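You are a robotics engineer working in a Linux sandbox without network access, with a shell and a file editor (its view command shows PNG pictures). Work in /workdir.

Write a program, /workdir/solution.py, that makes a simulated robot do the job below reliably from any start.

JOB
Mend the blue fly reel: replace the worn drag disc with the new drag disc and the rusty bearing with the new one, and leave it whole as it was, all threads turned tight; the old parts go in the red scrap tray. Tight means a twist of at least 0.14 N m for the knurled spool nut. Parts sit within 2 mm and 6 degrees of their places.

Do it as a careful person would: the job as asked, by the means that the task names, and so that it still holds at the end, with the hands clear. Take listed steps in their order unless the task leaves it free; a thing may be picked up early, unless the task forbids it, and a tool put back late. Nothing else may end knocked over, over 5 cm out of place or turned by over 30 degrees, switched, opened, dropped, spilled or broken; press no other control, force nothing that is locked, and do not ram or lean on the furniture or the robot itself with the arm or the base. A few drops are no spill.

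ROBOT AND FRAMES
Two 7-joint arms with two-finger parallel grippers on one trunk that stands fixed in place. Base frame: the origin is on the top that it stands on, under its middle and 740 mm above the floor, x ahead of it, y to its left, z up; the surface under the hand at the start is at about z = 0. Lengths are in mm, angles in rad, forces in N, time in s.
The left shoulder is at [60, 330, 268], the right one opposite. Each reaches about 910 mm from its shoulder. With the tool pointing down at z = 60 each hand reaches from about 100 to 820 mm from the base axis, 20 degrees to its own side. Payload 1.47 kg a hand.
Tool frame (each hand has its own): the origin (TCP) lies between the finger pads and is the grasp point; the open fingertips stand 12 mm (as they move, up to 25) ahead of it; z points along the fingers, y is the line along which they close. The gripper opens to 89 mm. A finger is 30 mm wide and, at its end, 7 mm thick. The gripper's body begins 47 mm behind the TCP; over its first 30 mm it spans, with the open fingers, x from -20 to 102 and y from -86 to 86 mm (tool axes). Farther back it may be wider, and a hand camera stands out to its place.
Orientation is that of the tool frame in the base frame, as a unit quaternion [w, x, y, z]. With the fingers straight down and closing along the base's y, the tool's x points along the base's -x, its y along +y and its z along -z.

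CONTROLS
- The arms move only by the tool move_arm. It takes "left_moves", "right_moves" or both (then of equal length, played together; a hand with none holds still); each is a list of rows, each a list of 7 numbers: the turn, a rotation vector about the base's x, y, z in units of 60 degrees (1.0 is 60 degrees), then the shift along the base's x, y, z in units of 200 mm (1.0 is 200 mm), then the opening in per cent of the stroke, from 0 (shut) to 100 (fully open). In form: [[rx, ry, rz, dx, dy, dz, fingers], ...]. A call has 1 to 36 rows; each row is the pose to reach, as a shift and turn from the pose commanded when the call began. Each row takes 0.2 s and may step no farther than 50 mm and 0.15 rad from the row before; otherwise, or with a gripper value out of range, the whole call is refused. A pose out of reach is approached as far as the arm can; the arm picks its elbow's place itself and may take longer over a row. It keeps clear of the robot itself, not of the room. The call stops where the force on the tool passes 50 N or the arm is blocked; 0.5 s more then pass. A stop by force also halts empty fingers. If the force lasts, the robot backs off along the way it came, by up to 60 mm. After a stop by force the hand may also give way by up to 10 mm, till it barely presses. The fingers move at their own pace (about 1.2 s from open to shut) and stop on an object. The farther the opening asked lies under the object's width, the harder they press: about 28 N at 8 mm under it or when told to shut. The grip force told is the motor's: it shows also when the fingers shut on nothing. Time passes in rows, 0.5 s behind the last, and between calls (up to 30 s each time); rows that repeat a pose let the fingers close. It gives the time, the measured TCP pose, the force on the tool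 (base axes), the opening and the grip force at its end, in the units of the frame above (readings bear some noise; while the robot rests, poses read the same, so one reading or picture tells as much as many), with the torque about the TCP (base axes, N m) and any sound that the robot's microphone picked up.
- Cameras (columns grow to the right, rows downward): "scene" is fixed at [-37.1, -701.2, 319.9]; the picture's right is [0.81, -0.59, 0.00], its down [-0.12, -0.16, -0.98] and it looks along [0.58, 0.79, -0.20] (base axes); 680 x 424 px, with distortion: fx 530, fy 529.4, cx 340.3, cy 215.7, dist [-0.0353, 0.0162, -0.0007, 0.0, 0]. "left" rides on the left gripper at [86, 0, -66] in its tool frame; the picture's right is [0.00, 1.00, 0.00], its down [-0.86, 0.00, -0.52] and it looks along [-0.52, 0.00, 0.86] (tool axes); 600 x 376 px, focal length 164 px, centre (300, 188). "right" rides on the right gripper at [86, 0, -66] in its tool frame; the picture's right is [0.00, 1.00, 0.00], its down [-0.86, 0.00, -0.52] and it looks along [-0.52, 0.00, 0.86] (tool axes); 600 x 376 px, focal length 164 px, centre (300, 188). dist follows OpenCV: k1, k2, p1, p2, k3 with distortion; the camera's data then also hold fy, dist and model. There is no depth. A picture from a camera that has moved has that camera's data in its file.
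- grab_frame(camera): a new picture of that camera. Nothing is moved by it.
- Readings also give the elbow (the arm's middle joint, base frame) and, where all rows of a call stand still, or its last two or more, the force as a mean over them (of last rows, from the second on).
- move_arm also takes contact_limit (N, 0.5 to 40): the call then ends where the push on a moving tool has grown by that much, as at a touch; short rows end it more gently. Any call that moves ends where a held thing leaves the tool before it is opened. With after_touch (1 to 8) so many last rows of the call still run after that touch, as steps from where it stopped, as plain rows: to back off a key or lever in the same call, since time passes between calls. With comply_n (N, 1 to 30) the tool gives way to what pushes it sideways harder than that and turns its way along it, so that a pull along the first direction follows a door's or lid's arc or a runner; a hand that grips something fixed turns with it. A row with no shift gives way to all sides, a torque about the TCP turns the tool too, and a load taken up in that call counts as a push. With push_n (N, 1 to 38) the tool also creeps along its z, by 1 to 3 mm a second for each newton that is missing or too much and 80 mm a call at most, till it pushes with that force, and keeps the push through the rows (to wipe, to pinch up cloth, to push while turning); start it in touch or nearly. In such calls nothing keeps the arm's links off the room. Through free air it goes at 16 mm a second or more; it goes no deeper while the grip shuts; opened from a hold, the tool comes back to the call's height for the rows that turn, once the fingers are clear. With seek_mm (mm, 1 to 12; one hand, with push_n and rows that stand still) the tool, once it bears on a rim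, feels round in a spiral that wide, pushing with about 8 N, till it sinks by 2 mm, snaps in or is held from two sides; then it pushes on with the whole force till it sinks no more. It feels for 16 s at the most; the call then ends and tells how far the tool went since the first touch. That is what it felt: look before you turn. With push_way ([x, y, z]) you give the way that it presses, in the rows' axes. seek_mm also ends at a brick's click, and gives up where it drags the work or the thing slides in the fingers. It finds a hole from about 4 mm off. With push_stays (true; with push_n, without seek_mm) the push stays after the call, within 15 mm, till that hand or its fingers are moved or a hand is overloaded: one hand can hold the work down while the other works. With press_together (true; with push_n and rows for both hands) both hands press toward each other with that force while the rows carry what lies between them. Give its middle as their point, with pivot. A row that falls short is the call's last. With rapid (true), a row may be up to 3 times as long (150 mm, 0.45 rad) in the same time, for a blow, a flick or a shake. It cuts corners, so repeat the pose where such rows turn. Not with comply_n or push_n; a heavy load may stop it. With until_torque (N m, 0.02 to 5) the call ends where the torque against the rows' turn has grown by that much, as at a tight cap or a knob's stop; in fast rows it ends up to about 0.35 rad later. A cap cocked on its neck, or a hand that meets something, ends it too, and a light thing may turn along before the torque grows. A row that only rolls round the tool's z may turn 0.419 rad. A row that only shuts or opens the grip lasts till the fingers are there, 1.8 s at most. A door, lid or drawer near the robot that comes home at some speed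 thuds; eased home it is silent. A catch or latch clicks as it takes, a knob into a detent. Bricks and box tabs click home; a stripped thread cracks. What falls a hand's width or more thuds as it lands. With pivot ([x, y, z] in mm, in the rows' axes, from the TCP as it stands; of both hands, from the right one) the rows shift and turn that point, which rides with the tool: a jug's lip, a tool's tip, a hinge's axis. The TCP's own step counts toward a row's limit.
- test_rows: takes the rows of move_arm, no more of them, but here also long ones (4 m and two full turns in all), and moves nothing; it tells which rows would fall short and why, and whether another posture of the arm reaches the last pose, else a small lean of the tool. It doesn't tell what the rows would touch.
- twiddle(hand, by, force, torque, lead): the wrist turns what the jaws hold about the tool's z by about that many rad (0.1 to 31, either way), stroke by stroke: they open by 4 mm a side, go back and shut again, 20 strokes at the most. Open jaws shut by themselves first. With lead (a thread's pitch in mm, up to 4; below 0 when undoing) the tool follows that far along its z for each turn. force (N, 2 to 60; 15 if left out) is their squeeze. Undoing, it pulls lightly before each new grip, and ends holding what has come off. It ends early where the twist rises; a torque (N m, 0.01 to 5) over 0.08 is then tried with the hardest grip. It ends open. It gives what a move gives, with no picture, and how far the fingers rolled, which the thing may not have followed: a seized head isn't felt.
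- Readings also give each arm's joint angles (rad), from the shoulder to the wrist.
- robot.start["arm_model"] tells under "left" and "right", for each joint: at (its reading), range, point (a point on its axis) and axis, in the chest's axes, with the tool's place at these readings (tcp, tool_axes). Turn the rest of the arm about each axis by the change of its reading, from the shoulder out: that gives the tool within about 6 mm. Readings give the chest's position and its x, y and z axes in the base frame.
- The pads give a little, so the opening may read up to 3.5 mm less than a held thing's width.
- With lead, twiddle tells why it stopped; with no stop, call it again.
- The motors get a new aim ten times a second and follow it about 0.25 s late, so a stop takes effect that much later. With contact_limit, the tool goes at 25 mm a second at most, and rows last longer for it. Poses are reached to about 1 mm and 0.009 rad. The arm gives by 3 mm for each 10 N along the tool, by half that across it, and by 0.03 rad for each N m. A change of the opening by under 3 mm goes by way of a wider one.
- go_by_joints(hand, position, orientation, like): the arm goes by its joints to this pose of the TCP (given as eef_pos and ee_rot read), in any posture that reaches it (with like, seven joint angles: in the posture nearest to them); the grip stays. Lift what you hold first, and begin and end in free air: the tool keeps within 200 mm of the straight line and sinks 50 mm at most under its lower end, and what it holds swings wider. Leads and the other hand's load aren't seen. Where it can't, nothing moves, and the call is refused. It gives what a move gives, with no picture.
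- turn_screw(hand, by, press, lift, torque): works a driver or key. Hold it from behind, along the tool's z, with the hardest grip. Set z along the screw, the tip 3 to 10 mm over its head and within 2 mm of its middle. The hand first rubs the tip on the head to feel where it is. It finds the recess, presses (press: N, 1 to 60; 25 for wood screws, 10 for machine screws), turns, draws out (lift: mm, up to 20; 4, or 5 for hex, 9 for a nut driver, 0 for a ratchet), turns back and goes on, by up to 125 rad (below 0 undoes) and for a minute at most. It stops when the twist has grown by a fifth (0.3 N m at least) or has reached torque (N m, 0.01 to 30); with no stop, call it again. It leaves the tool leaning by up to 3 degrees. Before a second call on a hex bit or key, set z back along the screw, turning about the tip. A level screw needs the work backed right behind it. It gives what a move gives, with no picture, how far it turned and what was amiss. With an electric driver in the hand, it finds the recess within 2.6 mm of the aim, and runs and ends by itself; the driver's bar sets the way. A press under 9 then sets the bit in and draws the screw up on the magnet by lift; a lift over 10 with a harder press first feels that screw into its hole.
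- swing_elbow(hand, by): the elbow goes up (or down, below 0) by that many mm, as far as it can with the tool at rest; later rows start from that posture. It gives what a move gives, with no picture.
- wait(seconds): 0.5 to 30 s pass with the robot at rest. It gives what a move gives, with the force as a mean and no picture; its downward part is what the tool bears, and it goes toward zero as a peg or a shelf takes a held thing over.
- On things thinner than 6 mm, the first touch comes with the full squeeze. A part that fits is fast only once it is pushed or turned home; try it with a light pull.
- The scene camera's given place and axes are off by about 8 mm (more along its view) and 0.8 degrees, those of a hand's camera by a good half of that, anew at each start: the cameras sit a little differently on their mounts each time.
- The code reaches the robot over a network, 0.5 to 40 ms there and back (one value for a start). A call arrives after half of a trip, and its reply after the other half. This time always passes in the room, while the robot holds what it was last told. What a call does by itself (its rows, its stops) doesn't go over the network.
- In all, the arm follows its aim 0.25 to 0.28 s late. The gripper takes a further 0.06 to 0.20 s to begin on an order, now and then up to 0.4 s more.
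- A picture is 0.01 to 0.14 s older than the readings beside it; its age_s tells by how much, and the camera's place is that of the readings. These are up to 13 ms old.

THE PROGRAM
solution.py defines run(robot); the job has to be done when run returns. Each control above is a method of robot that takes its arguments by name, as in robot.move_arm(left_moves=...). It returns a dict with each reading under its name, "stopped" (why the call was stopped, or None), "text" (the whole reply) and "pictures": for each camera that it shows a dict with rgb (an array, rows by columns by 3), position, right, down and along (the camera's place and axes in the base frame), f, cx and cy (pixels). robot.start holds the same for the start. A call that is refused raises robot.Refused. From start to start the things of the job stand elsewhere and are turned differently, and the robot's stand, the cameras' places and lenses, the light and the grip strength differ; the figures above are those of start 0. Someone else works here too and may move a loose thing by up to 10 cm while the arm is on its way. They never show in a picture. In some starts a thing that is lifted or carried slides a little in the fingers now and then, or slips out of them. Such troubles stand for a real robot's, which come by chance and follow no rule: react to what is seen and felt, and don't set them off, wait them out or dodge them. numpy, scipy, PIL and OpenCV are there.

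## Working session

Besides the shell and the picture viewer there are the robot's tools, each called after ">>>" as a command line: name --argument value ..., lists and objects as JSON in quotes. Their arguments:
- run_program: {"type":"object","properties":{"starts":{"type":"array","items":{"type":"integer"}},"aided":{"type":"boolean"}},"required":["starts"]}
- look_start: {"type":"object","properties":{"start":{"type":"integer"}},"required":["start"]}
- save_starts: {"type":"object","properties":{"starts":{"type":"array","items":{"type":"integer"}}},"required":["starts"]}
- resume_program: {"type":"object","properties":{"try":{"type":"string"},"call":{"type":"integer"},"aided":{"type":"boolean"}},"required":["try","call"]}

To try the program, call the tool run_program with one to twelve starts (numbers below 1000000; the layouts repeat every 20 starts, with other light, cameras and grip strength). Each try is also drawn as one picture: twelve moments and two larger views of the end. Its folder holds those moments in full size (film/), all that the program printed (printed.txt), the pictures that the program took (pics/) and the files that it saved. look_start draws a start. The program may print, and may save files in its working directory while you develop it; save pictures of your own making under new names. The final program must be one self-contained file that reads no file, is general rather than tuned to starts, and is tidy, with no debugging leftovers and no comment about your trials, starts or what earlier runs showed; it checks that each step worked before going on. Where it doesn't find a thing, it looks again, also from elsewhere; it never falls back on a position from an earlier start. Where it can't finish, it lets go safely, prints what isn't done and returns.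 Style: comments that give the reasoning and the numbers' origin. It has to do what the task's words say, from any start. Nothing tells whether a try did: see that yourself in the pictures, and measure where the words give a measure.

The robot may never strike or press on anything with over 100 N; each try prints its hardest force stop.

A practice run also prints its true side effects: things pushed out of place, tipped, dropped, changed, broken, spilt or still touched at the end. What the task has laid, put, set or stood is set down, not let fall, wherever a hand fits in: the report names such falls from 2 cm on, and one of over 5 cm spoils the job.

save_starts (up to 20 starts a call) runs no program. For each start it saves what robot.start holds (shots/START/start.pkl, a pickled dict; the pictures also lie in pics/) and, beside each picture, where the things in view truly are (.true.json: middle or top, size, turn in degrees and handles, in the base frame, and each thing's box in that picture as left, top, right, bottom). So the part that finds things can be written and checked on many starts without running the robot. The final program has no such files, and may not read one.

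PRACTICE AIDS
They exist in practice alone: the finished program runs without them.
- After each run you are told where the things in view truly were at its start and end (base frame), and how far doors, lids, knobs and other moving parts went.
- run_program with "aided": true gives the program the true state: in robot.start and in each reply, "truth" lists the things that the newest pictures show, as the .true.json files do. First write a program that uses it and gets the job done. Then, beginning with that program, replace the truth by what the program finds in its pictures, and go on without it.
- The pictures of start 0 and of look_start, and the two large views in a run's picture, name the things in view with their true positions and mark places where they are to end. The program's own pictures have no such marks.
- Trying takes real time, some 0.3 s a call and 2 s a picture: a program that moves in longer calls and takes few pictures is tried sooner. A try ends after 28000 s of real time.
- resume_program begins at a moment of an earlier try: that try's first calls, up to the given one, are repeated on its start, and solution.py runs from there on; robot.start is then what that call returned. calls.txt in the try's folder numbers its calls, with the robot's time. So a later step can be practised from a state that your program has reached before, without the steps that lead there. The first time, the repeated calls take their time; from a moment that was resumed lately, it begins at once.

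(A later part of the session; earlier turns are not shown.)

```bash
cd /workdir; cat src/50_table.py; head -c 18000 src/60_crew.py
```

```text
# ------------------------------------------------------------------------------------- the bench

def on_robot(xy):
    """Whether places lie on the feet of the trunk and the arms."""
    return (length(xy) < 55) | (np.hypot(xy[..., 0] - SHOULDER[0], np.abs(xy[..., 1]) - SHOULDER[1]) < 75)


class Bench:
    """What stands where.  Whatever was never seen as bare table and is no known low thing counts
    as being as tall as the leaflet, and beyond the table's edge there may be a wall."""
    CELL = 5.0

    def __init__(self, parts):
        self.parts = parts
        self.reel = self.tray = None
        self.handle = 0.0         # the direction in which the spool's handle stood at first
        self.warmths = {}         # for each hand, how warm the table has looked in its pictures
        self.kept = {}            # places that are kept free, and for which part
        self.cells = grid(np.array([350.0, 0.0]), 750.0, self.CELL)
        self.bare = np.zeros(self.cells.shape[:2], bool)
        self.from_tall = self.from_edge = self.from_standing = np.zeros(self.bare.shape)

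    def depth_in(self, region):
        return self.CELL * (ndimage.distance_transform_edt(region) - ndimage.distance_transform_edt(~region))

    def add(self, view):
        # Flat rays are left out, as a pixel covers too much table there, and so are those that
        # meet an arm, whose shaded white passes for table.
        camera = view.position
        usable = length(self.cells - camera[:2]) < 1.5 * camera[2]
        for y in (-SHOULDER[1], SHOULDER[1]):
            usable &= from_lines(np.array([SHOULDER[0], y]), camera[:2], self.cells) > 70
        # So does the leaflet's shaded back, but it is warmer by 0.1 to 0.25, the table by 0.04 at most.
        if view.table.any():
            self.warmths.setdefault(view.hand, []).append(np.median(view.warmth[view.table]))
            table = view.table & (view.warmth < np.median(self.warmths[view.hand]) + 0.07)
            self.bare |= usable & (view.sample(table, at_height(self.cells, 0.0)) > 0.5)
        self.redraw()

    def redraw(self):
        """A patch that has not shown as table is low if it is a mere speck, or if it is small and
        at a known thing, which shades and hides it.  One that stands alone may be a bottle."""
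        away = np.full(self.bare.shape, np.inf)
        if self.reel:
            away = board_distance(self.reel, self.cells) - 20
        if self.tray:
            away = np.minimum(away, self.tray.box_distance(self.cells, TRAY_HALF) - 15)
        labels, _ = ndimage.label(~self.bare & (away >= 0))
        sizes = self.CELL * np.sqrt(np.bincount(labels.ravel()))[labels]

        def patches_at(region):
            return np.isin(labels, labels[region]) & (sizes < 80)

        for part in self.parts:
            if part.xy is not None:
                self.bare |= patches_at(length(self.cells - part.xy) < part.radius)
        low = self.bare | (away < 0) | (sizes < 17) | patches_at((away < 15) | on_robot(self.cells))
        self.from_tall = self.depth_in(low & ~on_robot(self.cells))
        if low.any():
            hull = cv2.convexHull(cv2.findNonZero(np.uint8(low)))
            self.from_edge = self.depth_in(cv2.fillConvexPoly(np.uint8(low), hull, 1) > 0)
        # What is unseen beside and behind the robot, or at the rim of the view, is merely hidden.
        self.from_standing = self.depth_in(low | (self.from_edge < 50) | (self.cells[..., 0] < SHOULDER[0] + 110))

    def level_at(self, xy):
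        """The height of what a loose part would lie on at these places."""
        level = np.zeros(xy.shape[:-1])
        if self.tray:
            level[self.tray.box_distance(xy, TRAY_HALF) < 0] = TRAY_FLOOR
        if self.reel:
            level[board_distance(self.reel, xy) < 0] = BOARD_TOP
        return level

    def in_tray(self, part):
        return part.level == TRAY_FLOOR and self.tray.box_distance(part.xy, TRAY_HALF) < -part.radius

    def lookup(self, field, xy):
        index = np.clip(np.round((xy - self.cells[0, 0]) / self.CELL).astype(int), 0, len(field) - 1)
        return field[index[..., 0], index[..., 1]]

    def things(self, xy, but):
        """For each thing on the table, its level distance from the places and its height."""
        things = [(self.lookup(self.from_tall, xy), LEAFLET_TOP), (self.lookup(self.from_edge, xy), np.inf)]
        if self.reel and "reel" not in but:
            things += [(board_distance(self.reel, xy), BOARD_TOP),
                       (self.reel.box_distance(xy, (65.0, 50.0), (15.0, 0.0)), REEL_TOP)]     # with its block
        if self.tray:
            things.append((np.abs(self.tray.box_distance(xy, TRAY_HALF) + 3) - 3, TRAY_RIM))
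        return things + [(length(xy - part.xy) - part.radius, part.level + 1.25 * part.height) for part in self.parts
                         if part not in but and part.xy is not None and not part.on_spindle]

    def solids(self, xy, but):
        """The same with the table itself, and with the reel piece by piece."""
        out, box = length(xy - self.reel.xy), self.reel.box_distance
        solids = [(np.full(out.shape, -np.inf), 0.0), (self.tray.box_distance(xy, TRAY_HALF), TRAY_FLOOR),
                  (board_distance(self.reel, xy), BOARD_TOP), (out - SPINDLE_RADIUS, SPINDLE_TOP),
                  (out - FRAME_RADIUS, FRAME_FLOOR), (np.maximum(out - FRAME_RADIUS, FRAME_INSIDE - out), FRAME_TOP),
                  (box(xy, (13.0, 45.0), (70.0, 0.0)), 50.0), (box(xy, (5.0, 7.0), (54.0, 0.0)), 46.0)]   # block, stem
        for part in self.parts:
            if part.on_spindle:
                solids += [(out - tube.outer, part.seat + tube.top) for tube in part.tubes]
            if part.on_spindle and part.radius > HANDLE_ORBIT:
                handle = self.reel.xy + HANDLE_ORBIT * unit(self.handle + part.yaw)
                solids.append((length(xy - handle) - HANDLE_WIDTH / 2, HANDLE_TOP))
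        return self.things(xy, [but, "reel"]) + solids

    def relief(self, xy, but, within=0.0):
        """The height of what a part could rest on at the places, or within a distance of them."""
        return np.max([top * (distance < within) for distance, top in self.solids(xy, but) if top < LEAFLET_TOP], 0)

    def clearance(self, points, but):
        """For each point, how far it is beside or above the nearest thing."""
        return np.min([np.maximum(distance, points[..., 2] - top) for distance, top in self.solids(points[..., :2], but)], 0)

    def room(self, points, but):
        """For each point, the level distance to the nearest thing that stands as high as it."""
        return np.min([np.where(points[..., 2] < 1.1 * top, distance, np.inf)
                       for distance, top in self.things(points[..., :2], but)], 0)

    def headroom(self, points, but):
        """How far the points could sink together before one met a thing under it or close by."""
        tops = np.max([np.where(distance < 12, top, 0.0) for distance, top in self.things(points[..., :2], but)], 0)
        return (points[..., 2] - tops).min()

    def room_for_hand(self, pose, gap, held):
        """The least room round the hand, leaving aside what it is reaching for."""
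        under = [part for part in self.parts if part.xy is not None and length(part.xy - pose.xy) < 2]
        under += ["reel"] if self.reel and length(pose.xy - self.reel.xy) < FRAME_RADIUS else []
        return min(self.room(hand_outline(pose, gap), [held, *under]).min(), 100.0)

    def room_for_arm(self, points):
        """The room round points in an arm, which only the tall things and the wall come near.
        That is behind the reel's block, where the table ends, and leaves room for the shoulders."""
        xy = points[..., :2]
        room = np.maximum(self.lookup(self.from_standing, xy), points[..., 2] - LEAFLET_TOP)
        if self.reel:
            back = unit(self.reel.yaw)
            room = np.minimum(room, (self.cells[self.bare] @ back).max(initial=SHOULDER[1] + 140) - xy @ back)
        return room - ARM_RADIUS

    def spots(self, part, strain):
        """Some places to lay a part down, best first: near the reel, in easy reach ahead of the
        robot, with room for the fingers, and for the whole hand beside tall things."""
        xy = self.cells[::2, ::2][self.bare[::2, ::2]]
        beside = self.room(at_height(xy, 0.0), [part]) - part.radius
        for other, spot in self.kept.items():
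            if other is not part:
                beside = np.minimum(beside, length(xy - spot) - other.radius - part.radius)
        needed = 20 if part.width > part.radius / 1.5 else 10       # the fingers stay inside the spool's rim
        from_tall = self.lookup(self.from_tall, xy)
        shortfalls = ((5, 2 * needed - beside), (30, needed - beside), (2, 110 - from_tall), (20, 70 - from_tall),
                      (3, 170 - length(xy)), (2, 80 - xy[:, 0]))
        xy, spots = xy[np.argsort(length(xy - self.reel.xy) + strain(xy) + penalty(shortfalls))], []
        while len(xy) and len(spots) < 6:
            spots.append(xy[0])
            xy = xy[length(xy - xy[0]) > 60]
        return spots


# ------------------------------------------------------------------------ getting about and looking

def prefer(direction, weight):
    """A cost of headings that grows with their angle from a direction."""
    return lambda heading: weight * abs(wrap(heading - direction))


class Crew:
    """The two hands.  One works at a time, while the other waits high up."""

    def __init__(self, robot, bench):
        readings = dict(robot.start)
        self.hands = [Hand(robot, side, readings) for side in ("right", "left")]
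        self.hand, self.bench = self.hands[0], bench
        self.held = None          # the part in the fingers
        self.hang = 0.0           # how far its underside is below the TCP
        self.held_lean = 0.0      # the hand's lean at which that part is level
        self.seen = []            # the loose things in the newest picture
        self.tried = []           # the poses in which it has reached for a part in vain
        self.empty = []           # the places where that part only seemed to be
        self.start_views = [View(robot.start["pictures"][hand.side], hand) for hand in self.hands
                            if hand.side in robot.start["pictures"]]

    @property
    def travel_height(self):
        return OVER_REEL + (self.hang if self.held else tip_length(20.0))

    def least_height(self, pose):
        """A part is carried just clear of what is under it, so that it stays upright if it falls."""
        if not self.held:
            return self.travel_height
        rim = at_height(pose.xy + self.held.radius * rays(16), pose.z - self.hang)
        spare = self.bench.headroom(np.vstack([rim, hand_outline(pose, self.hand.gap)]), [self.held])
        return min(pose.z - spare + CLEARANCE, self.travel_height)

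    def best_hand(self, *places):
        """The working hand, unless the other one is clearly better placed."""
        return min(self.hands, key=lambda hand: sum(map(hand.strain, places)) + 60 * (hand is not self.hand))

    def use(self, hand):
        if hand is not self.hand or hand.winding > 1.7:
            self.rest()
            self.hand = hand

    def rest(self):
        """Parks the working hand.  Up there the arm has room to take its plain posture again."""
        pose = self.hand.rest_pose()
        self.approach(pose.xy, pose.z, cost=prefer(pose.heading, 100))
        if self.hand.winding > 0.75:
            self.hand.unwind()

    def rise(self):
        """Straight up till the hand can travel, gently while something may still be in the way."""
        hand, part, start = self.hand, self.held, self.hand.pose
        top = self.least_height(start)
        for _ in range(3):
            if hand.pose.z > top - 3 or hand.go(start.at(top), step=10, contact_limit=15):
                return
            if part and hand.read("ft_force")[2] < -20:       # what is caught fast is not torn loose
                hand.go(start, step=3, contact_limit=30)
                part.on_spindle = length(start.xy - self.bench.reel.xy) < FINGER_HALF
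                self.release()
                raise Setback(f"the {part.name} does not come free")

    def stances(self, xy, z, low, shift, headings, cost):
        """Poses over a place, best first: with room round the hand down to the height low, the
        wrist not near its stop, and no more turning or leaning than needed."""
        hand, rated = self.hand, []
        azimuth = hand.azimuth(xy)
        for heading in [azimuth, *np.radians(np.arange(0, 360, 15))] if headings is None else headings:
            tcp = xy - shift * unit(heading)
            leans = [self.held_lean] if self.held else hand.leans(tcp, z)
            for lean, wrist in product(leans, wrap(heading - azimuth) + np.array([-2 * np.pi, 0, 2 * np.pi])):
                # A lean only helps along the arm; the elbow helps the wrist a little past its stop.
                along = lean * np.cos(wrist)
                if abs(wrist) < (1.0 if lean else 3.6) and hand.ceiling(tcp, along) >= z:
                    pose = Pose(tcp, z, azimuth + wrist, lean)
                    room = self.bench.room_for_hand(pose.at(low), hand.opening, self.held)
                    shortfalls = ((3, 30 - room), (100, abs(wrist) - 2.6), (60 if lean else 3, abs(wrist)),
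                                  (500, np.sqrt(abs(lean))), (5, abs(pose.heading - hand.pose.heading)),
                                  (0.2, hand.strain(tcp)), (10, ARM_FOLD + 40 - hand.wrist_reach(tcp, along)))
                    rated.append((penalty(shortfalls) + cost(heading), pose))
        return [pose for _, pose in sorted(rated, key=lambda pair: pair[0])]

    def routes(self, goal):
        """Paths to a pose, best first: direct, drawn in towards the shoulder, or over everything."""
        hand, start = self.hand, self.hand.pose
        if self.held:
            start = start.at(max(start.z, self.travel_height))

        def drawn_in(pose, reach, z):
            xy = hand.shoulder + min(reach, hand.distance(pose.xy)) * unit(hand.azimuth(pose.xy))
            return Pose(xy, z, pose.heading, *hand.leans(xy, z)[:1])

        def vias(reach, z):
            return [drawn_in(start, reach, z), drawn_in(goal, reach, z)]

        def toll(path, rooms):            # what slips out over bare table is easy to pick up again
            over_things = self.bench.level_at(np.array([pose.xy for pose in path])) > 0
            sag = max(450 - hand.forearms(path)[-1, 0, 2], 0)
            return len(path) + np.maximum(20 - rooms, 0).sum() + sag / 5 + (5 * over_things.sum() if self.held else 0)

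        def straightened(pose):           # turning with a strong lean would flip the wrist over
            lean = self.held_lean if self.held else drawn_in(pose, np.inf, pose.z).lean
            return pose._replace(lean=lean) if abs(lean - pose.lean) > 0.2 else pose

        first, last = straightened(start), straightened(goal)
        nearer, top = min(hand.distance(start.xy), hand.distance(goal.xy)), max(start.z, goal.z)
        options = [[], [first._replace(heading=goal.heading)], [last._replace(heading=start.heading)],
                   vias(np.inf, top), *(vias(max(nearer - k, 250), top) for k in (0, 80, 160)),
                   vias(600, max(top, OVER_LEAFLET))]
        paths = [hand.path(start, first, *option, last, goal) for option in options]
        rated = sorted(((path, self.room_along(path)) for path in paths), key=lambda pair: toll(*pair))
        enough = min(10, max(rooms.min() for _, rooms in rated) - 5)
        paths = [path for path, rooms in rated if rooms.min() >= enough]
        return (self.lowered(start, path) for path in paths) if self.held else paths

    def lowered(self, start, path):
        """A path as low as a held part may go."""
        poses = [start, *self.hand.path(start, *path, step=19)]
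        heights = [pose.z if pose.z > self.travel_height + 5 else self.least_height(pose) for pose in poses]
        return self.hand.path(self.hand.pose, *map(Pose.at, poses, ndimage.maximum_filter1d(heights, 3)), step=30)

    def approach(self, xy, z=None, low=None, shift=0.0, headings=None, cost=lambda heading: 0.0):
        """Brings the hand over a place, in a pose from which it can go straight down to low.
        With a shift, the point over the place lies that far from the tool towards the camera."""
        z = z or self.travel_height
        self.rise()
        goal = self.get_over([pose.at(low or z) for pose in self.stances(xy, z, low or z, shift, headings, cost)], z)
        if goal is None:
            self.hand.barred.append(xy)
            raise OutOfReach(f"the {self.hand.side} hand cannot get to {np.round(xy)}")
        return goal.at(z)

    def get_over(self, goals, z, backed_out=False):
        """Brings the hand to the height z over the first of the poses that the arm can go down to."""
        hand = self.hand
        hand.raise_elbow()
        for goal in goals:
            for path in self.routes(goal.at(z)):
                whole = path + hand.path(goal.at(z), goal)
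                objection = hand.test(whole)
                if not objection and self.arm_is_clear(whole):
                    self.travel(path)
                    return goal
                if "no clear posture" in objection:
                    break
            if not backed_out and ("(row 1:" in objection or "(row 2:" in objection):
                self.back_out()
                return self.get_over(goals, z, backed_out=True)
        return None

    def arm_is_clear(self, path):
        """Whether the arm keeps off all things along a path, or at least gets no nearer to them."""
        rooms = self.bench.room_for_arm(self.hand.forearms([self.hand.pose, *path]))
        return rooms.min() > min(8, rooms[0].min() - 3)

    def back_out(self):
        """If even the first step falls short, the arm is hemmed in by the robot itself or is at
        its joints' ends.  It shifts to where it is freer, and stands upright there."""
        hand, start = self.hand, self.hand.pose
        rated = []
        for way in (*140 * rays(12), *70 * rays(12)):
            end = start._replace(xy=start.xy + way, z=max(start.z, self.travel_height))
            path = hand.path(start, end, end._replace(lean=self.held_lean if self.held else 0.0), step=20)
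            rooms = np.minimum(self.room_along(path), 20)
            if rooms.min() > min(rooms[0] - 20, 5):
                rated.append((10 * rooms[2:].min() - hand.strain(end.xy) - hand.crowding(end.wrist), path))
        for _, path in sorted(rated, key=lambda pair: -pair[0]):
            if f"{len(path)} (row" not in hand.test(path):        # only the last row has to be in reach
                hand.play(path, contact_limit=10)
                return self.check_hold()

    def room_along(self, path):
        return np.array([self.bench.room_for_hand(pose, self.hand.opening, self.held) for pose in path])

    def travel(self, path):
        """Follows a path, feeling its way if it is not known to be clear."""
        arrived = self.hand.play(path, **({} if self.room_along(path).min() > 5 else {"contact_limit": 10}))
        self.check_hold()
        if not arrived:
            raise Setback(f"the {self.hand.side} hand was held up on its way")

    def check_hold(self):
        """The fingers are told to shut 10 mm or more under a part's width, and do so if it is gone."""
        if self.held and self.hand.gap < max(self.hand.opening + 5, 0.8):
            part, self.held = self.held, None
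            part.xy, part.yaw = self.hand.pose.xy, part.yaw + self.hand.pose.heading
            raise Setback(f"the {part.name} has left the fingers")

    def lower(self, goal):
        """Takes the open fingers down round a part; a touch on the way means that they missed."""
        hand = self.hand
        self.tried.append(goal)
        hand.go(goal.at(hand.pose.z))
        for above in (14.0, 1.0):
            z = goal.z + above
            if hand.pose.z > z + 2 and not hand.go(goal.at(z), step=3, contact_limit=6) and hand.pose.z > z + 3:
                raise Setback("the fingers met something on their way down")
            hand.settle(goal.at(z - 1), tolerance=0.6 if above < 2 else 1.5)
        if length(hand.position - goal.position) > 4:
            raise Setback("the fingers do not get down")

    def lift(self, part, hang, lean):
        self.held, self.hang, self.held_lean, part.on_spindle = part, hang, lean, False
        part.yaw -= self.hand.pose.heading      # while it is held, its turn counts from the hand's
        self.rise()
        self.check_hold()
        self.tried, self.empty = [], []

    def release(self):
        """Opens a little and draws back: along the fingers if they lean, and then up."""
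        part, hand, pose = self.held, self.hand, self.hand.pose
        part.yaw = wrap(part.yaw + pose.heading)
        hand.set_gap(hand.gap + 8)
        self.held = None
        if abs(pose.lean) > 0.2:
            back = pose.position - pose.rotation.apply([0, 0, 45])
            hand.go(pose._replace(xy=back[:2], z=back[2]), step=10, contact_limit=10)
        self.rise()

    def set_down(self, pose, doubt=6):
        """Lowers the held part till it bears, and lets go unless that is far above the pose."""
        part, hand = self.held, self.hand
        if hand.go(pose.at(pose.z + doubt), step=5, contact_limit=4):
            hand.go(pose.at(pose.z - 20), step=1.5, contact_limit=3)
        self.check_hold()
        if hand.pose.z > pose.z + doubt + 2:
            raise Setback(f"the {part.name} met something on its way down")
        part.xy = hand.pose.xy + tip_length(hand.gap) * np.sin(pose.lean) * unit(pose.heading)
        part.level = float(self.bench.level_at(part.xy))
        self.release()

    def look(self, view=None, lost=None):
        """Takes a picture and notes where it shows the tray and the parts that lie in it or on
        the table.  Unless a part is lost, it can only have been moved by about 100 mm."""
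        bench, view = self.bench, view or self.hand.look()
        tray = spot_tray(view)
        bench.tray = tray or bench.tray
        bench.add(view)
        rated = []
        for part in bench.parts:
            if part.on_spindle or part is self.held:
                continue
            for merit, foot in spot_part(view, part, bench.level_at):
                moved = 100.0 if part.xy is None or part is lost else length(foot[:2] - part.xy)
                if moved < 130 and foot[2] <= TRAY_FLOOR:
                    rated.append((merit + 0.25 * (moved < 20), part, foot))
        self.seen = []
        for merit, part, foot in sorted(rated, key=lambda found: -found[0]):
            taken = any(other is part or length(other.foot - foot) < other.radius for other in self.seen)
            if merit > 0.55 and not taken and not on_robot(foot[:2]):       # other shapes stay under 0.5
                part.xy, part.level = foot[:2], foot[2]
                self.seen.append(part)
        self.seen += ["tray"] if tray else []
        return view

    def sweep(self, near=None, lost=None):
        """Takes one picture after another: from both sides of a place, then all over the table."""
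        bench, places = self.bench, []
        if near is not None:
            z = 230.0 if bench.lookup(bench.from_tall, near) > 60 else OVER_LEAFLET
            hand = self.hand if self.held else self.best_hand(near)
            places += [(hand, near, z, turn) for turn in (1.5, -1.5)]
        for hand in sorted(self.hands, key=lambda hand: hand is not self.hand)[:1 if self.held else 2]:
            for reach, azimuth in ((330, 0.9), (330, 0.2), (600, 0.6), (600, 0.0), (400, -0.7)):
                xy = hand.shoulder + reach * unit(-hand.sign * azimuth)
                if bench.lookup(bench.from_edge, xy) > 120:
                    places.append((hand, xy, OVER_LEAFLET, 0.0))
        for hand, xy, z, turn in places:
            self.use(hand)
            try:
                self.approach(xy, z, shift=50.0, cost=prefer(hand.azimuth(xy) + turn, 60))
            except Setback:
                continue
            yield self.look(lost=lost)

    def search(self, thing, last=None):
        """Looks for the tray or a part till a picture shows it."""
        if not any(thing in self.seen for _ in self.sweep(last, thing)):
            raise Setback(f"the {getattr(thing, 'name', thing)} does not show on the table")

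    def find_reel(self):
        """Brings both hands to rest, and looks for the reel on the way and then from nearer by."""
        found = [spot_reel(self.look(view)) for view in self.start_views]
        for hand in self.hands:           # up first: the hands may start close to each other
            hand.go(hand.pose.at(min(hand.rest_pose().z, hand.ceiling(hand.pose.xy))))
        for hand in sorted(self.hands, key=lambda hand: -hand.sign * hand.position[1]):
            self.hand = hand
            self.rest()
            found.append(spot_reel(self.look()))
        merit, place = best(found)
        views = self.sweep(place.xy if merit > 0.25 else None)
        while merit < 0.45:               # a board that is half out of the picture stays under that
            view = next(views, None)
            if view is None:
                raise GiveUp("the reel is nowhere to be seen")
            merit, place = spot_reel(view)
        self.bench.reel = place
        self.bench.redraw()

    def measure_reel(self):
        """Calibrates the working hand's camera and the reel's place from three sides or more."""
        hand, views = self.hand, []
        for turn, z, shift in ((0.0, 170, 40), (2.1, 115, 0), (-2.1, 115, 0), (-1.0, 130, 0), (1.0, 130, 0)):
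            xy = self.bench.reel.xy
            try:
                self.approach(xy, z, shift=shift, cost=prefer(hand.azimuth(xy) + turn, 200))
            except Setback:
                continue
            views.append(self.look())
            place, fitting = calibrate(hand, views, self.bench.reel)
            if fitting > 55:              # of 128 points, of which the reel hides up to a third
                self.bench.reel = place
                if len(views) >= 3:
                    return views[0]
            else:
                views.pop()
                hand.mount = np.zeros(6)
        raise GiveUp("the reel cannot be measured")
```

```bash
cd /workdir; tail -c +18001 src/60_crew.py; cat src/65_rescue.py
```

```text
# ------------------------------------------------------------------------- getting a part back

def landing(part, upright):
    """Given the lean at which a held part would be upright: the lean at which to let go of it, and
    how much is then left to do.  If it cannot be turned far enough to topple the right way, it is
    stood on its edge for a second go, or else laid upside down where there is more room."""
    tilts = np.abs(wrap(upright - LEANS, np.pi if part.either_way else 2 * np.pi))
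    topples = tilts < np.arctan2(part.radius, part.face / 2) - 0.14
    left = np.where(topples, tilts, np.minimum(2 + 6 * np.abs(tilts - 1.53), 4 + np.pi - tilts)) + 0.4 * np.abs(LEANS)
    return LEANS[left.argmin()], left.min()


def body_distance(part, lie, points):
    """How far points are outside a part."""
    along = (points - lie.middle) @ lie.axis
    out, up = length(points - lie.middle - along[..., None] * lie.axis), along + part.face / 2
    return np.min([np.max([tube.inner - out, out - tube.outer, tube.bottom - up, up - tube.top], 0)
                   for tube in part.tubes], 0)


def pinches(part, lie):
    """The ways in which level fingers can close on a part: across a solid piece, on the wall of a
    hollow one, or on both faces.  Each is a heading, a width, and points halfway between the pads."""
    for heading, tube in product(angle_of(lie.axis) + np.radians(np.arange(0, 360, 15)), part.tubes):
        across = at_height(unit(heading + np.pi / 2), 0.0)
        width = tube.outer - np.sqrt(tube.inner ** 2 - FINGER_HALF ** 2) if tube.inner else 2 * tube.outer
        line = lie.middle + np.outer(np.linspace(tube.bottom, tube.top, 5) - part.face / 2, lie.axis)
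        if abs(across @ lie.axis) < 0.3 and width < STROKE - 10:
            for aside in {tube.outer - width / 2, width / 2 - tube.outer}:
                yield heading, width, line + aside * across
        elif abs(across @ lie.axis) > 0.85 and abs(lie.axis[:2] @ unit(heading)) < 0.1 and tube.outer >= part.radius:
            upward = directions([0, 0, 1] - lie.axis[2] * lie.axis)
            yield heading, tube.top - tube.bottom, line[2] + np.outer(tube.outer - np.linspace(2, 9, 5), upward)


def opening_for(width):
    """Narrow, as there may be little room; but a thin piece may stand askew between the fingers."""
    return max(width + 6, 18.0)


class Grip(NamedTuple):
    merit: float
    pose: Pose
    width: float
    end_lean: float           # the lean at which to let go


class Rescuer(Crew):
    """A part that has slipped may lie anywhere and anyhow: in the frame, on edge, upside down.  It
    is brought to free table and turned upright by gripping it with one lean and letting go with
    another, so that the job can go on from there."""

    def inspect(self, part, xy, reach):
        """Fits the part to pictures from all round a place, steep and slanting ones by turns.  In
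        few pictures nearly anything can pass for it, so these count for less."""
        self.use(self.best_hand(xy))
        hand, views, z = self.hand, [], max(self.travel_height, SPINDLE_TOP + 2 * part.radius)
        hand.go(hand.pose.at(max(z, hand.pose.z)), step=20, contact_limit=20)
        hand.set_gap(STROKE)
        for turn, outs in zip(np.linspace(-2.6, 2.6, 6), ((70, 0), (140, 20)) * 3):
            direction = hand.azimuth(xy) + turn
            poses = [pose for out in outs for pose in
                     self.stances(xy + out * unit(direction), z, z, CAMERA_OUT, None, prefer(direction, 200))[:4]]
            if self.get_over([pose for pose in poses if self.bench.room_for_hand(pose, STROKE, part) > 15], z):
                views.append(hand.look())
        views = [view for view in views if view.shows(at_height(xy, BOARD_TOP))] or [hand.look()]
        lie = find_lie(views, part, xy, reach, self.bench, self.empty)
        return lie._replace(merit=lie.merit - 0.6 / len(views) ** 2)

    def locate(self, part):
        """Looks closely where the part was lost, then wherever a view from high up suggests."""
        found, visited = [], []

        def places():
            yield part.xy, 100
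            guesses = []
            for view in self.sweep(part.xy, part):
                if part in self.seen:
                    yield part.xy, 40
                guesses.append(find_lie([view], part, view.position[:2], 0.9 * view.position[2], self.bench, visited))
            yield from ((guess.middle[:2], 40) for guess in sorted(guesses, key=lambda lie: -lie.merit)[:5])

        for xy, reach in places():
            if all(length(xy - place) > 25 for place in visited):
                visited.append(xy)
                found.append(self.inspect(part, xy, reach))
                if found[-1].merit > SURE_LIE / 2 and length(found[-1].middle[:2] - xy) > 45:
                    found[-1] = self.inspect(part, found[-1].middle[:2], 30)
                if found[-1].merit > SURE_LIE:
                    break
        if best(found).merit < SURE_LIE / 2:
            raise GiveUp(f"the {part.name} is nowhere to be seen")
        return best(found)

    def awkwardness(self, pose):
        """The wrist's turn and reach are limited, and it flips over where the tool leans out past
        the forearm."""
        wrist = pose.heading - self.hand.azimuth(pose.xy)
        return penalty(((5, abs(pose.lean)), (70, pose.lean * np.cos(wrist) - 0.25), (10, abs(wrist) - 2.3),
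                        (0.15, self.hand.crowding(pose.wrist)), (0.3, self.hand.distance(pose.wrist) - 600)))

    def leeway(self, part, lie, points):
        """The least room between points of the hand and either the part or any other thing."""
        return np.minimum(self.bench.clearance(points, part), body_distance(part, lie, points)).min(-1)

    def grips(self, part, lie):
        """Ways to take the part as it lies, best first: well on the pads, with room round the
        hand on its way down, turning it as far upright as may be, and unlike those tried before."""
        def merit_of(leeway):
            return -penalty(((6 + 8 * len(self.tried), 3 - leeway), (80, 0.7 - leeway)))

        azimuth, grips = self.hand.azimuth(lie.middle[:2]), []
        on_pads = np.array([(x, 0, -depth) for x in range(-18, 19, 3) for depth in (-4, 0, 3, 6, 10)])
        way_down = np.outer(np.arange(0, 20, 2.0), [0, 0, 1])[:, None]
        for (heading, width, line), lean in product(pinches(part, lie), (*LEANS[2::5], LEANS[-1])):
            pose = Pose(np.zeros(2), 0.0, azimuth + wrap(heading - azimuth), lean)
            axes, tip = pose.rotation.as_matrix(), tip_length(width)
            fingers, outline = finger_outline(pose, opening_for(width)), hand_outline(pose, opening_for(width))
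            end_lean, left = landing(part, lean + np.arctan2(lie.axis[:2] @ unit(heading), lie.axis[2]))
            askew = abs(axes[:, 1] @ lie.axis)
            if askew > 0.5:               # held by its faces, it can only be stood on its edge
                end_lean, left, askew = 0.0, 2.0, 0.3 * abs(lie.axis[2])
            tcps = line.mean(0) - (on_pads + [0, 0, tip]) @ axes.T
            x, _, z = ((line - tcps[:, None]) @ axes).T
            hold = np.clip((np.minimum(FINGER_HALF - np.abs(x), tip - z) + 3) / 8, 0, 1).mean(0)
            merits = -penalty(((40, 1 - hold), (150, 0.5 - hold)))
            merits -= 0.3 * np.abs(on_pads[:, 0] + 10 * np.sin(end_lean))       # near the corner that ends lowest
            k = (merits + merit_of(self.leeway(part, lie, tcps[:, None] + fingers))).argmax()
            pose = pose._replace(xy=tcps[k, :2], z=tcps[k, 2])
            tried = sum(length(other.position - pose.position) < 15 and abs(other.heading - pose.heading) < 0.4
                        for other in self.tried)
            merit = merits[k] + merit_of(self.leeway(part, lie, tcps[k] + outline + way_down).min())
            grips.append(Grip(merit - 25 * (left + tried) - 40 * askew - self.awkwardness(pose), pose, width, end_lean))
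        return sorted(grips, key=lambda grip: -grip.merit)

    def seize(self, part, lie):
        """Closes the fingers on the part by the best grip that the arm gets to, and gives that.
        Under a merit of -300 they would be 3 mm inside something."""
        hand, grips = self.hand, [grip for grip in self.grips(part, lie)[:40] if grip.merit > -300]
        pose = self.get_over([grip.pose for grip in grips], max(self.travel_height + 5, lie.middle[2] + part.radius + 45))
        if pose is None:
            hand.barred.append(part.xy)
            raise Setback(f"the {hand.side} hand cannot get at the {part.name}")
        grip = next(grip for grip in grips if grip.pose is pose)
        hand.set_gap(opening_for(grip.width))
        self.lower(pose)
        hand.set_gap(grip.width - 13)
        if not -6 < hand.gap - grip.width < 3 or hand.gap < 0.8:
            hand.set_gap(opening_for(grip.width))
            self.empty += [part.xy] if lie.merit < SURE_LIE else []
            raise Setback(f"the fingers did not close on the {part.name}")
        return grip

    def salvage(self, part, lie):
        """Takes the part as it lies and sets it down on free table, as near upright as it gets."""
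        self.use(self.best_hand(part.xy))
        hand = self.hand
        _, pose, width, end_lean = self.seize(part, lie)
        rims = np.vstack([lie.middle + tube.outer * spokes(lie.axis, 24) + (z - part.face / 2) * lie.axis
                          for tube in part.tubes for z in (tube.bottom, tube.top)])
        load = pose.rotation.inv().apply(np.vstack([rims, hand_outline(pose, width)]) - pose.position)
        inward = self.bench.reel.xy - part.xy
        overlap = length(rims[rims[:, 2] < FRAME_TOP - 6, :2] - self.bench.reel.xy).max(initial=0) - FRAME_INSIDE + 2
        if length(inward) < FRAME_INSIDE and overlap > 0:       # it would catch under the frame's top ring
            hand.go(pose._replace(xy=pose.xy + overlap * directions(inward), z=pose.z + 2), step=2, contact_limit=5)

        def hang(lean):
            return -pose._replace(lean=lean).rotation.apply(load)[:, 2].min()

        def merit(goal):
            return (min(self.bench.room_for_hand(goal, width, part), 30) - 0.1 * length(goal.xy - spots[0])
                    - 0.05 * hand.strain(goal.xy) - self.awkwardness(goal) - abs(goal.heading - pose.heading))

        self.lift(part, max(hang(share * lean) for share in (0, 0.3, 0.6, 1) for lean in (pose.lean, end_lean)), 0.0)
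        spots = self.bench.spots(part, hand.strain)
        goals = [Pose(xy, hang(end_lean), hand.azimuth(xy) + turn, end_lean)
                 for xy in spots for turn in np.arange(-2.5, 2.6, 0.5)]
        goal = self.get_over(sorted(goals, key=merit, reverse=True), self.travel_height)
        if goal is None:
            raise Setback(f"there is no room to turn the {part.name} over")
        self.set_down(goal, doubt=12)

    def hindrance(self, part, lie):
        """The part to move first if a small one has no good grip: the top of the stack if it lies
        between that and the frame, or else its neighbour on the table."""
        in_frame = length(part.xy - self.bench.reel.xy) < FRAME_INSIDE and lie.middle[2] < FRAME_FLOOR + 15
        near = [other for other in self.bench.parts if other is not part and (
            in_frame if other.on_spindle else other.level == 0 and length(other.xy - part.xy) < other.radius + 24)]
        if near and part.radius < 15 and self.grips(part, lie)[0].merit < -90 + 40 * len(self.tried):
            return max(near, key=lambda other: (other.on_spindle, other.seat))
        return None

    def retrieve(self, part):
        """Goes on till the part lies flat on the table or in the tray, with room for the fingers;
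        or gives another part that has to be moved first."""
        for _ in range(6):
            lie = self.locate(part)
            part.xy, part.level = lie.middle[:2], lie.middle[2] - part.face / 2
            floor = min(float(self.bench.level_at(part.xy)), TRAY_FLOOR)
            upright = (abs(lie.axis[2]) if part.either_way else lie.axis[2]) > 0.9
            flat = upright and part.level - part.radius * length(lie.axis[:2]) < floor + 3.5
            free = self.bench.room(at_height(part.xy, floor), [part]) > max(part.width / 2 + 10, part.radius)
            if flat and free and len(self.tried) < 2:
                part.level = floor
                return None
            if hindrance := self.hindrance(part, lie):
                return hindrance
            self.salvage(part, lie)
        raise Setback(f"the {part.name} does not stay upright")
```

```bash
cd /workdir; cat src/70_job.py
```

```text
# --------------------------------------------------------------------------------------- the job

class Repair(Rescuer):
    """The handling of the parts."""

    def __init__(self, robot):
        parts = reel_parts()
        super().__init__(robot, Bench(parts))
        self.nut, self.spool, self.old_bearing, self.clutch, self.old_disc, self.disc, self.bearing = parts
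        self.stack = [self.disc, self.clutch, self.bearing, self.spool, self.nut]

    def survey(self):
        """Finds everything before the reel is opened."""
        self.find_reel()
        self.use(max(self.hands, key=lambda hand: hand.strain(self.bench.reel.xy) + hand.sign))
        self.measure_reel()
        self.use(next(hand for hand in self.hands if hand is not self.hand))
        view = self.measure_reel()
        for part in self.bench.parts:
            if part.on_spindle:
                part.xy, part.level = self.bench.reel.xy, part.seat
            elif part.xy is None:
                self.search(part)
        self.bench.handle = spool_turn(view, self.spool)
        if not self.bench.tray:
            self.search("tray")
        self.bench.kept[self.spool] = self.best_spot(self.spool)        # it needs the most room

    def best_spot(self, part):
        return self.bench.spots(part, lambda xy: np.minimum(*(hand.strain(xy) for hand in self.hands)))[0]

    def grip_cost(self, part, blind):
        """Prefers a grip from which the wrist can turn the part the way it sits in the reel, for
        the spool one with the fingers on either side of its handle's direction, and a heading
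        unlike those from which the camera has failed to see the part."""
        azimuth = self.hand.azimuth(self.bench.reel.xy)

        def cost(heading):
            wrist = abs(wrap(heading - part.yaw - azimuth, part.period)) if part.period else 0.0
            beside_handle = abs(np.sin(heading - self.bench.handle - part.yaw)) if part is self.spool else 0.0
            return (150 * max(0.0, wrist - 1.6) + 40 * beside_handle
                    + 100 * sum(abs(wrap(heading - other)) < 0.9 for other in blind))
        return cost

    def measure_turn(self, part):
        """The disc's steel hub shows its square only when seen from straight above."""
        self.approach(part.xy, shift=CAMERA_OUT - 15)
        view = self.look()
        if part in self.seen:
            part.yaw = square_turn(view, part) - self.bench.reel.yaw
        return part in self.seen and length(part.xy - view.position[:2]) < 45

    def sight(self, part, blind):
        """Brings the fingers over a part, and gives that pose if a picture shows it still there."""
        self.rise()
        self.hand.set_gap(part.width + (8 if part.on_spindle else 14))
        if part is self.disc and not part.on_spindle and not self.measure_turn(part):
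            return None
        before = part.xy
        pose = self.approach(part.xy, low=part.level + part.grip_height + tip_length(part.width),
                             cost=self.grip_cost(part, blind))
        view = self.look()
        if part is self.spool and part in self.seen:
            part.yaw = wrap(spool_turn(view, part) - self.bench.handle)
        if part.on_spindle or part in self.seen and length(part.xy - before) < (3 if part.period else 6):
            return pose._replace(xy=part.xy)
        return None

    def hover(self, part):
        """Follows a part, with either hand, till it is under the fingers."""
        blind = []
        for _ in range(7):
            self.use(self.best_hand(part.xy, *self.destination(part)))
            with suppress(OutOfReach):
                if pose := self.sight(part, blind):
                    return pose
                if part not in self.seen:
                    blind.append(self.hand.pose.heading)
                    self.search(part, part.xy)
        raise Setback(f"no hand gets over the {part.name}")

    def destination(self, part):
        """The places to which the hand may have to take a part."""
        if part in (self.old_bearing, self.old_disc):
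            return self.bench.tray.to_base([(-40, 0), (40, 0)])
        return [self.best_spot(part) if part.on_spindle else self.bench.reel.xy]

    def pick(self, part):
        """Grips a part and lifts it.  Tells whether it is in the middle of upright fingers."""
        pose = self.hover(part)
        hand, tip = self.hand, tip_length(part.width)

        def grip(aside):
            tips = part.foot + [0, 0, part.grip_height + (FINGER_HALF - abs(aside)) * np.sin(abs(pose.lean))]
            tcp = tips - pose.rotation.apply([-aside, 0, tip])
            return pose._replace(xy=tcp[:2], z=tcp[2])

        # Leaning fingers take the part near their lower corner, and upright ones stand aside if
        # something is in the way.
        aside = np.clip(60 * pose.lean, -10, 10) or max(
            (0, 5, -5, 10, -10), key=lambda aside: min(self.bench.room_for_hand(grip(aside), hand.gap, part), 4))
        pose = grip(aside)
        self.lower(pose)
        if part is self.nut and part.on_spindle:
            hang = hand.pose.z - part.level
            self.unscrew()
        else:
            hand.set_gap(part.width - 10)
            hang = hand.pose.z - part.level
        if abs(hand.gap - part.width) > 3:
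            hand.set_gap(part.width + 8)
            part.on_spindle = False
            raise Setback(f"the fingers did not close on the {part.name}")
        self.lift(part, hang, pose.lean)
        return aside == 0

    def unscrew(self):
        hand = self.hand
        for _ in range(6):                      # about six turns, and a call manages two and a half
            before = hand.pose.z
            reply = hand.call("twiddle", hand=hand.side, by=-31, force=25, lead=-THREAD_PITCH, torque=0.5)
            self.nut.level = min(self.nut.level + hand.pose.z - before, SPINDLE_TOP)
            if "come off" in (reply["stopped"] or "") or hand.gap < self.nut.width / 2:
                hand.set_gap(self.nut.width - 10)
                return
            hand.opening = hand.gap
        raise Setback("the spool nut does not come off")

    def lay_aside(self):
        """Lays the held part on free table."""
        for spot in self.bench.spots(self.held, self.hand.strain):
            try:
                pose = self.approach(spot, low=self.hang)
                return self.set_down(pose.at(self.hang))
            except Setback:
                if not self.held:
                    raise
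        raise GiveUp(f"there is no place to lay the {self.held.name} down")

    def shift(self, part):
        self.pick(part)
        self.lay_aside()

    def put_aside(self, part):
        if part.on_spindle or part.level > 0:
            self.shift(part)

    def look_at_tray(self):
        for _ in range(4):
            tray = self.bench.tray
            self.approach(tray.xy, shift=30.0, cost=lambda heading: 50 * abs(np.cos(heading - tray.yaw)))
            self.look()
            if "tray" not in self.seen:
                self.search("tray", tray.xy)
            elif length(self.bench.tray.xy - tray.xy) < 30:
                return
        raise Setback("the tray does not stay in view")

    def scrap(self, part):
        """Sets an old part down in the tray: the disc in one half, the bearing in the other, with
        the fingers opening along the tray's length."""
        self.pick(part)
        self.look_at_tray()
        tray = self.bench.tray
        spots = [tray.to_base([side * (17 if part is self.old_disc else 34), 0]) for side in (-1, 1)]
        other = self.old_bearing if part is self.old_disc else self.old_disc
        spot = max(spots, key=lambda xy: length(xy - other.xy) if other in self.seen else -self.hand.strain(xy))
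        pose = self.approach(spot, low=TRAY_FLOOR + self.hang, cost=lambda heading: 50 * abs(np.cos(heading - tray.yaw)))
        self.set_down(pose.at(TRAY_FLOOR + self.hang))
        self.look_at_tray()
        if part not in self.seen or not self.bench.in_tray(part):
            raise Setback(f"the {part.name} does not show in the tray")

    def present(self, part, wrist=None):
        """Fetches a part and holds it just over the spindle, turned as it sits in the reel, or
        with the wrist wound back by a given angle."""
        for lower in self.stack[:self.stack.index(part)]:
            if not lower.on_spindle:            # it had to come off again
                self.insist(self.fit, lower)
        if not self.pick(part):                 # an awkward grip is changed on free table
            self.lay_aside()
            self.pick(part)
        hand, xy = self.hand, self.bench.reel.xy
        expected = hand.position - [0, 0, self.hang]
        offset = (fit_part(hand.look(), part, expected, 12.0) - expected)[:2] @ unit(hand.pose.heading)
        self.check_hold()
        if abs(offset) > 3.5:
            raise Setback(f"the {part.name} sits {abs(offset):.0f} mm off in the fingers")
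        headings = np.arange(0, 6.2, part.period) - part.yaw if part.period else None
        cost = prefer(hand.azimuth(xy) + (wrist or 0), 100 if wrist else 0)
        pose = self.approach(xy, low=part.seat + self.hang, shift=offset / 2, headings=headings, cost=cost)
        pose = pose.at(SPINDLE_TOP + 3 + self.hang)
        if hand.go(pose, step=4, contact_limit=4):
            hand.settle(pose)
        self.check_hold()
        return pose

    def check_seated(self, part):
        part.xy, part.level, part.on_spindle = self.bench.reel.xy, part.seat, True
        self.hand.set_gap(STROKE)
        view = self.look()
        foot = fit_part(view, part, part.foot, 2.0)
        if likeness(view, part, foot, slice(2, 8)) < 0.4:      # the spindle hides some of it
            part.on_spindle = False
            raise Setback(f"the {part.name} does not show in its place")
        return view

    def push_on(self, level):
        """Pushes the held part down the spindle, feeling for the hole if it bears above a level.
        Feeling round with a part that is home would only work it out of the fingers.  It may have
        slid in them by a few mm, while any step that it could catch on is 9 mm high or more."""
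        hand = self.hand
        rows = int(hand.pose.z - self.hang - level) // 3 + 5        # in free air it creeps 3 mm a row
        for options, slack in (({"rows": rows}, 2.5), ({"seek_mm": 4}, 4.5), ({"seek_mm": 4}, 5.5)):
            hand.press(5, **options)
            self.check_hold()
            if hand.pose.z - self.hang < level + slack:
                return True
        return False

    def fit(self, part):
        """Puts a part on the spindle; the height at which it bears tells that it is home.  A disc
        that rests on top of its square seat is tried a little turned."""
        pose, hand = self.present(part), self.hand
        for turn in (0, 5, -5, 11, -11) if part is self.disc else (0,):
            if turn:
                hand.go(pose._replace(z=hand.pose.z + 3, heading=pose.heading + np.radians(turn)), step=3)
            if self.push_on(part.seat):
                self.release()
                return self.check_seated(part)
        raise Setback(f"the {part.name} does not go down to its seat")

    def start_thread(self, nut):
        """Gives the nut half a turn under a light push, so that it stays when the fingers first
        open, and tries it with a light pull."""
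        self.present(nut, wrist=1.4)
        hand = self.hand
        hand.press(6, rows=4)
        self.check_hold()
        before = hand.pose.heading
        hand.press(6, turn=-2.9, rows=10, until_torque=0.12)
        hand.nudge((0, 0, 4.5))                 # the arm gives: 2 mm undo the push, the rest pull with 7 N
        pull = -hand.call("wait", seconds=0.5)[f"{hand.side}_ft_force"][2]
        hand.nudge((0, 0, -2.5))
        self.check_hold()
        if pull < 2:
            hand.press(2, turn=before - hand.pose.heading + 0.3, rows=10)
            raise Setback("the spool nut has not taken the thread")
        self.held, nut.on_spindle, nut.xy, nut.level = None, True, self.bench.reel.xy, SPINDLE_TOP - 1
        hand.set_gap(nut.width + 8)

    def screw_on(self, nut):
        """Runs the nut down and tightens it.  The turns that this takes tell that it is home."""
        if nut.on_spindle:
            self.put_aside(nut)
        self.start_thread(nut)
        hand = self.hand
        for _ in range(5):
            # The fingers are kept high on the nut, or they would push the spool's handle round.
            hand.settle(hand.pose._replace(xy=nut.xy, z=nut.level + 3.7 + tip_length(nut.width)))
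            reply = hand.call("twiddle", hand=hand.side, by=31, force=20, lead=THREAD_PITCH, torque=NUT_TORQUE)
            hand.opening = hand.gap
            nut.level = max(nut.level - THREAD_PITCH * reply["fingers rolled"] / (2 * np.pi), nut.seat)
            if reply["stopped"]:
                break
        nut.on_spindle = hand.gap > nut.width / 2
        self.rise()
        if "torque asked" not in (reply["stopped"] or "") or nut.level > nut.seat + 1.5:
            raise Setback(f"the spool nut did not run down and tighten ({reply['stopped']})")

    def turn_back(self, spool):
        """The spool runs free, so if it has been turned, its handle is led back loosely."""
        hand = self.hand
        for _ in range(3):
            self.approach(spool.xy, shift=CAMERA_OUT - 15)
            now = spool_turn(self.look(), spool)
            error = wrap(now - self.bench.handle)
            if abs(error) < np.radians(4):
                return
            hand.set_gap(HANDLE_WIDTH + 14)
            z = SPOOL_FACE + 12 + tip_length(HANDLE_WIDTH)
            pose = self.approach(spool.xy + HANDLE_ORBIT * unit(now), low=z, headings=(now, now + np.pi))
            self.lower(pose.at(z))
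            hand.set_gap(HANDLE_WIDTH)
            turns = np.linspace(0, -np.clip(error, -1.2, 1.2), int(abs(error) / 0.05) + 2)[1:]
            hand.play([Pose(spool.xy + HANDLE_ORBIT * unit(now + turn), z, pose.heading + turn) for turn in turns],
                      contact_limit=4)
            hand.set_gap(HANDLE_WIDTH + 14)
        raise GiveUp("the spool's handle does not stay where it stood")

    def recover(self, part):
        """Frees the hand after a setback and finds the part again."""
        hand = self.hand
        self.rise()
        if hand.winding > 1.7 and hand.go(hand.pose.at(OVER_LEAFLET + 50), step=20, contact_limit=10):
            hand.unwind()
        if self.held:
            self.lay_aside()
        elif not part.on_spindle:
            for _ in self.stack:
                hindrance = self.retrieve(part)
                if not hindrance:
                    break
                self.tried = []
                self.insist(self.shift, hindrance)

    def insist(self, step, part):
        for attempt in range(7):
            try:
                if attempt:
                    self.recover(part)
                return step(part)
            except Setback as setback:
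                print(f"Trying again: {setback}.")
        raise GiveUp(f"no attempt with the {part.name} worked")

    def steps(self):
        return [("take off the", self.put_aside, self.nut), ("take off the", self.put_aside, self.spool),
                ("scrap the", self.scrap, self.old_bearing), ("take off the", self.put_aside, self.clutch),
                ("scrap the", self.scrap, self.old_disc), ("fit the", self.fit, self.disc),
                ("fit the", self.fit, self.clutch), ("fit the", self.fit, self.bearing),
                ("fit the", self.fit, self.spool), ("tighten the", self.screw_on, self.nut),
                ("turn back the", self.turn_back, self.spool)]


def run(robot):
    repair = Repair(robot)
    steps = repair.steps()
    try:
        repair.survey()
        while steps:
            repair.insist(*steps[0][1:])
            steps.pop(0)
        print("The reel is mended and the old parts are in the tray.")
    except (GiveUp, Setback, robot.Refused) as reason:
        print(f"Stopped: {reason}. Not done: {', '.join(f'{verb} {part.name}' for verb, _, part in steps)}.")
    try:
        if repair.held:
            repair.lay_aside()
        repair.rest()
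    except (GiveUp, Setback, robot.Refused) as reason:
        print(f"The hand could not be cleared: {reason}.")
```

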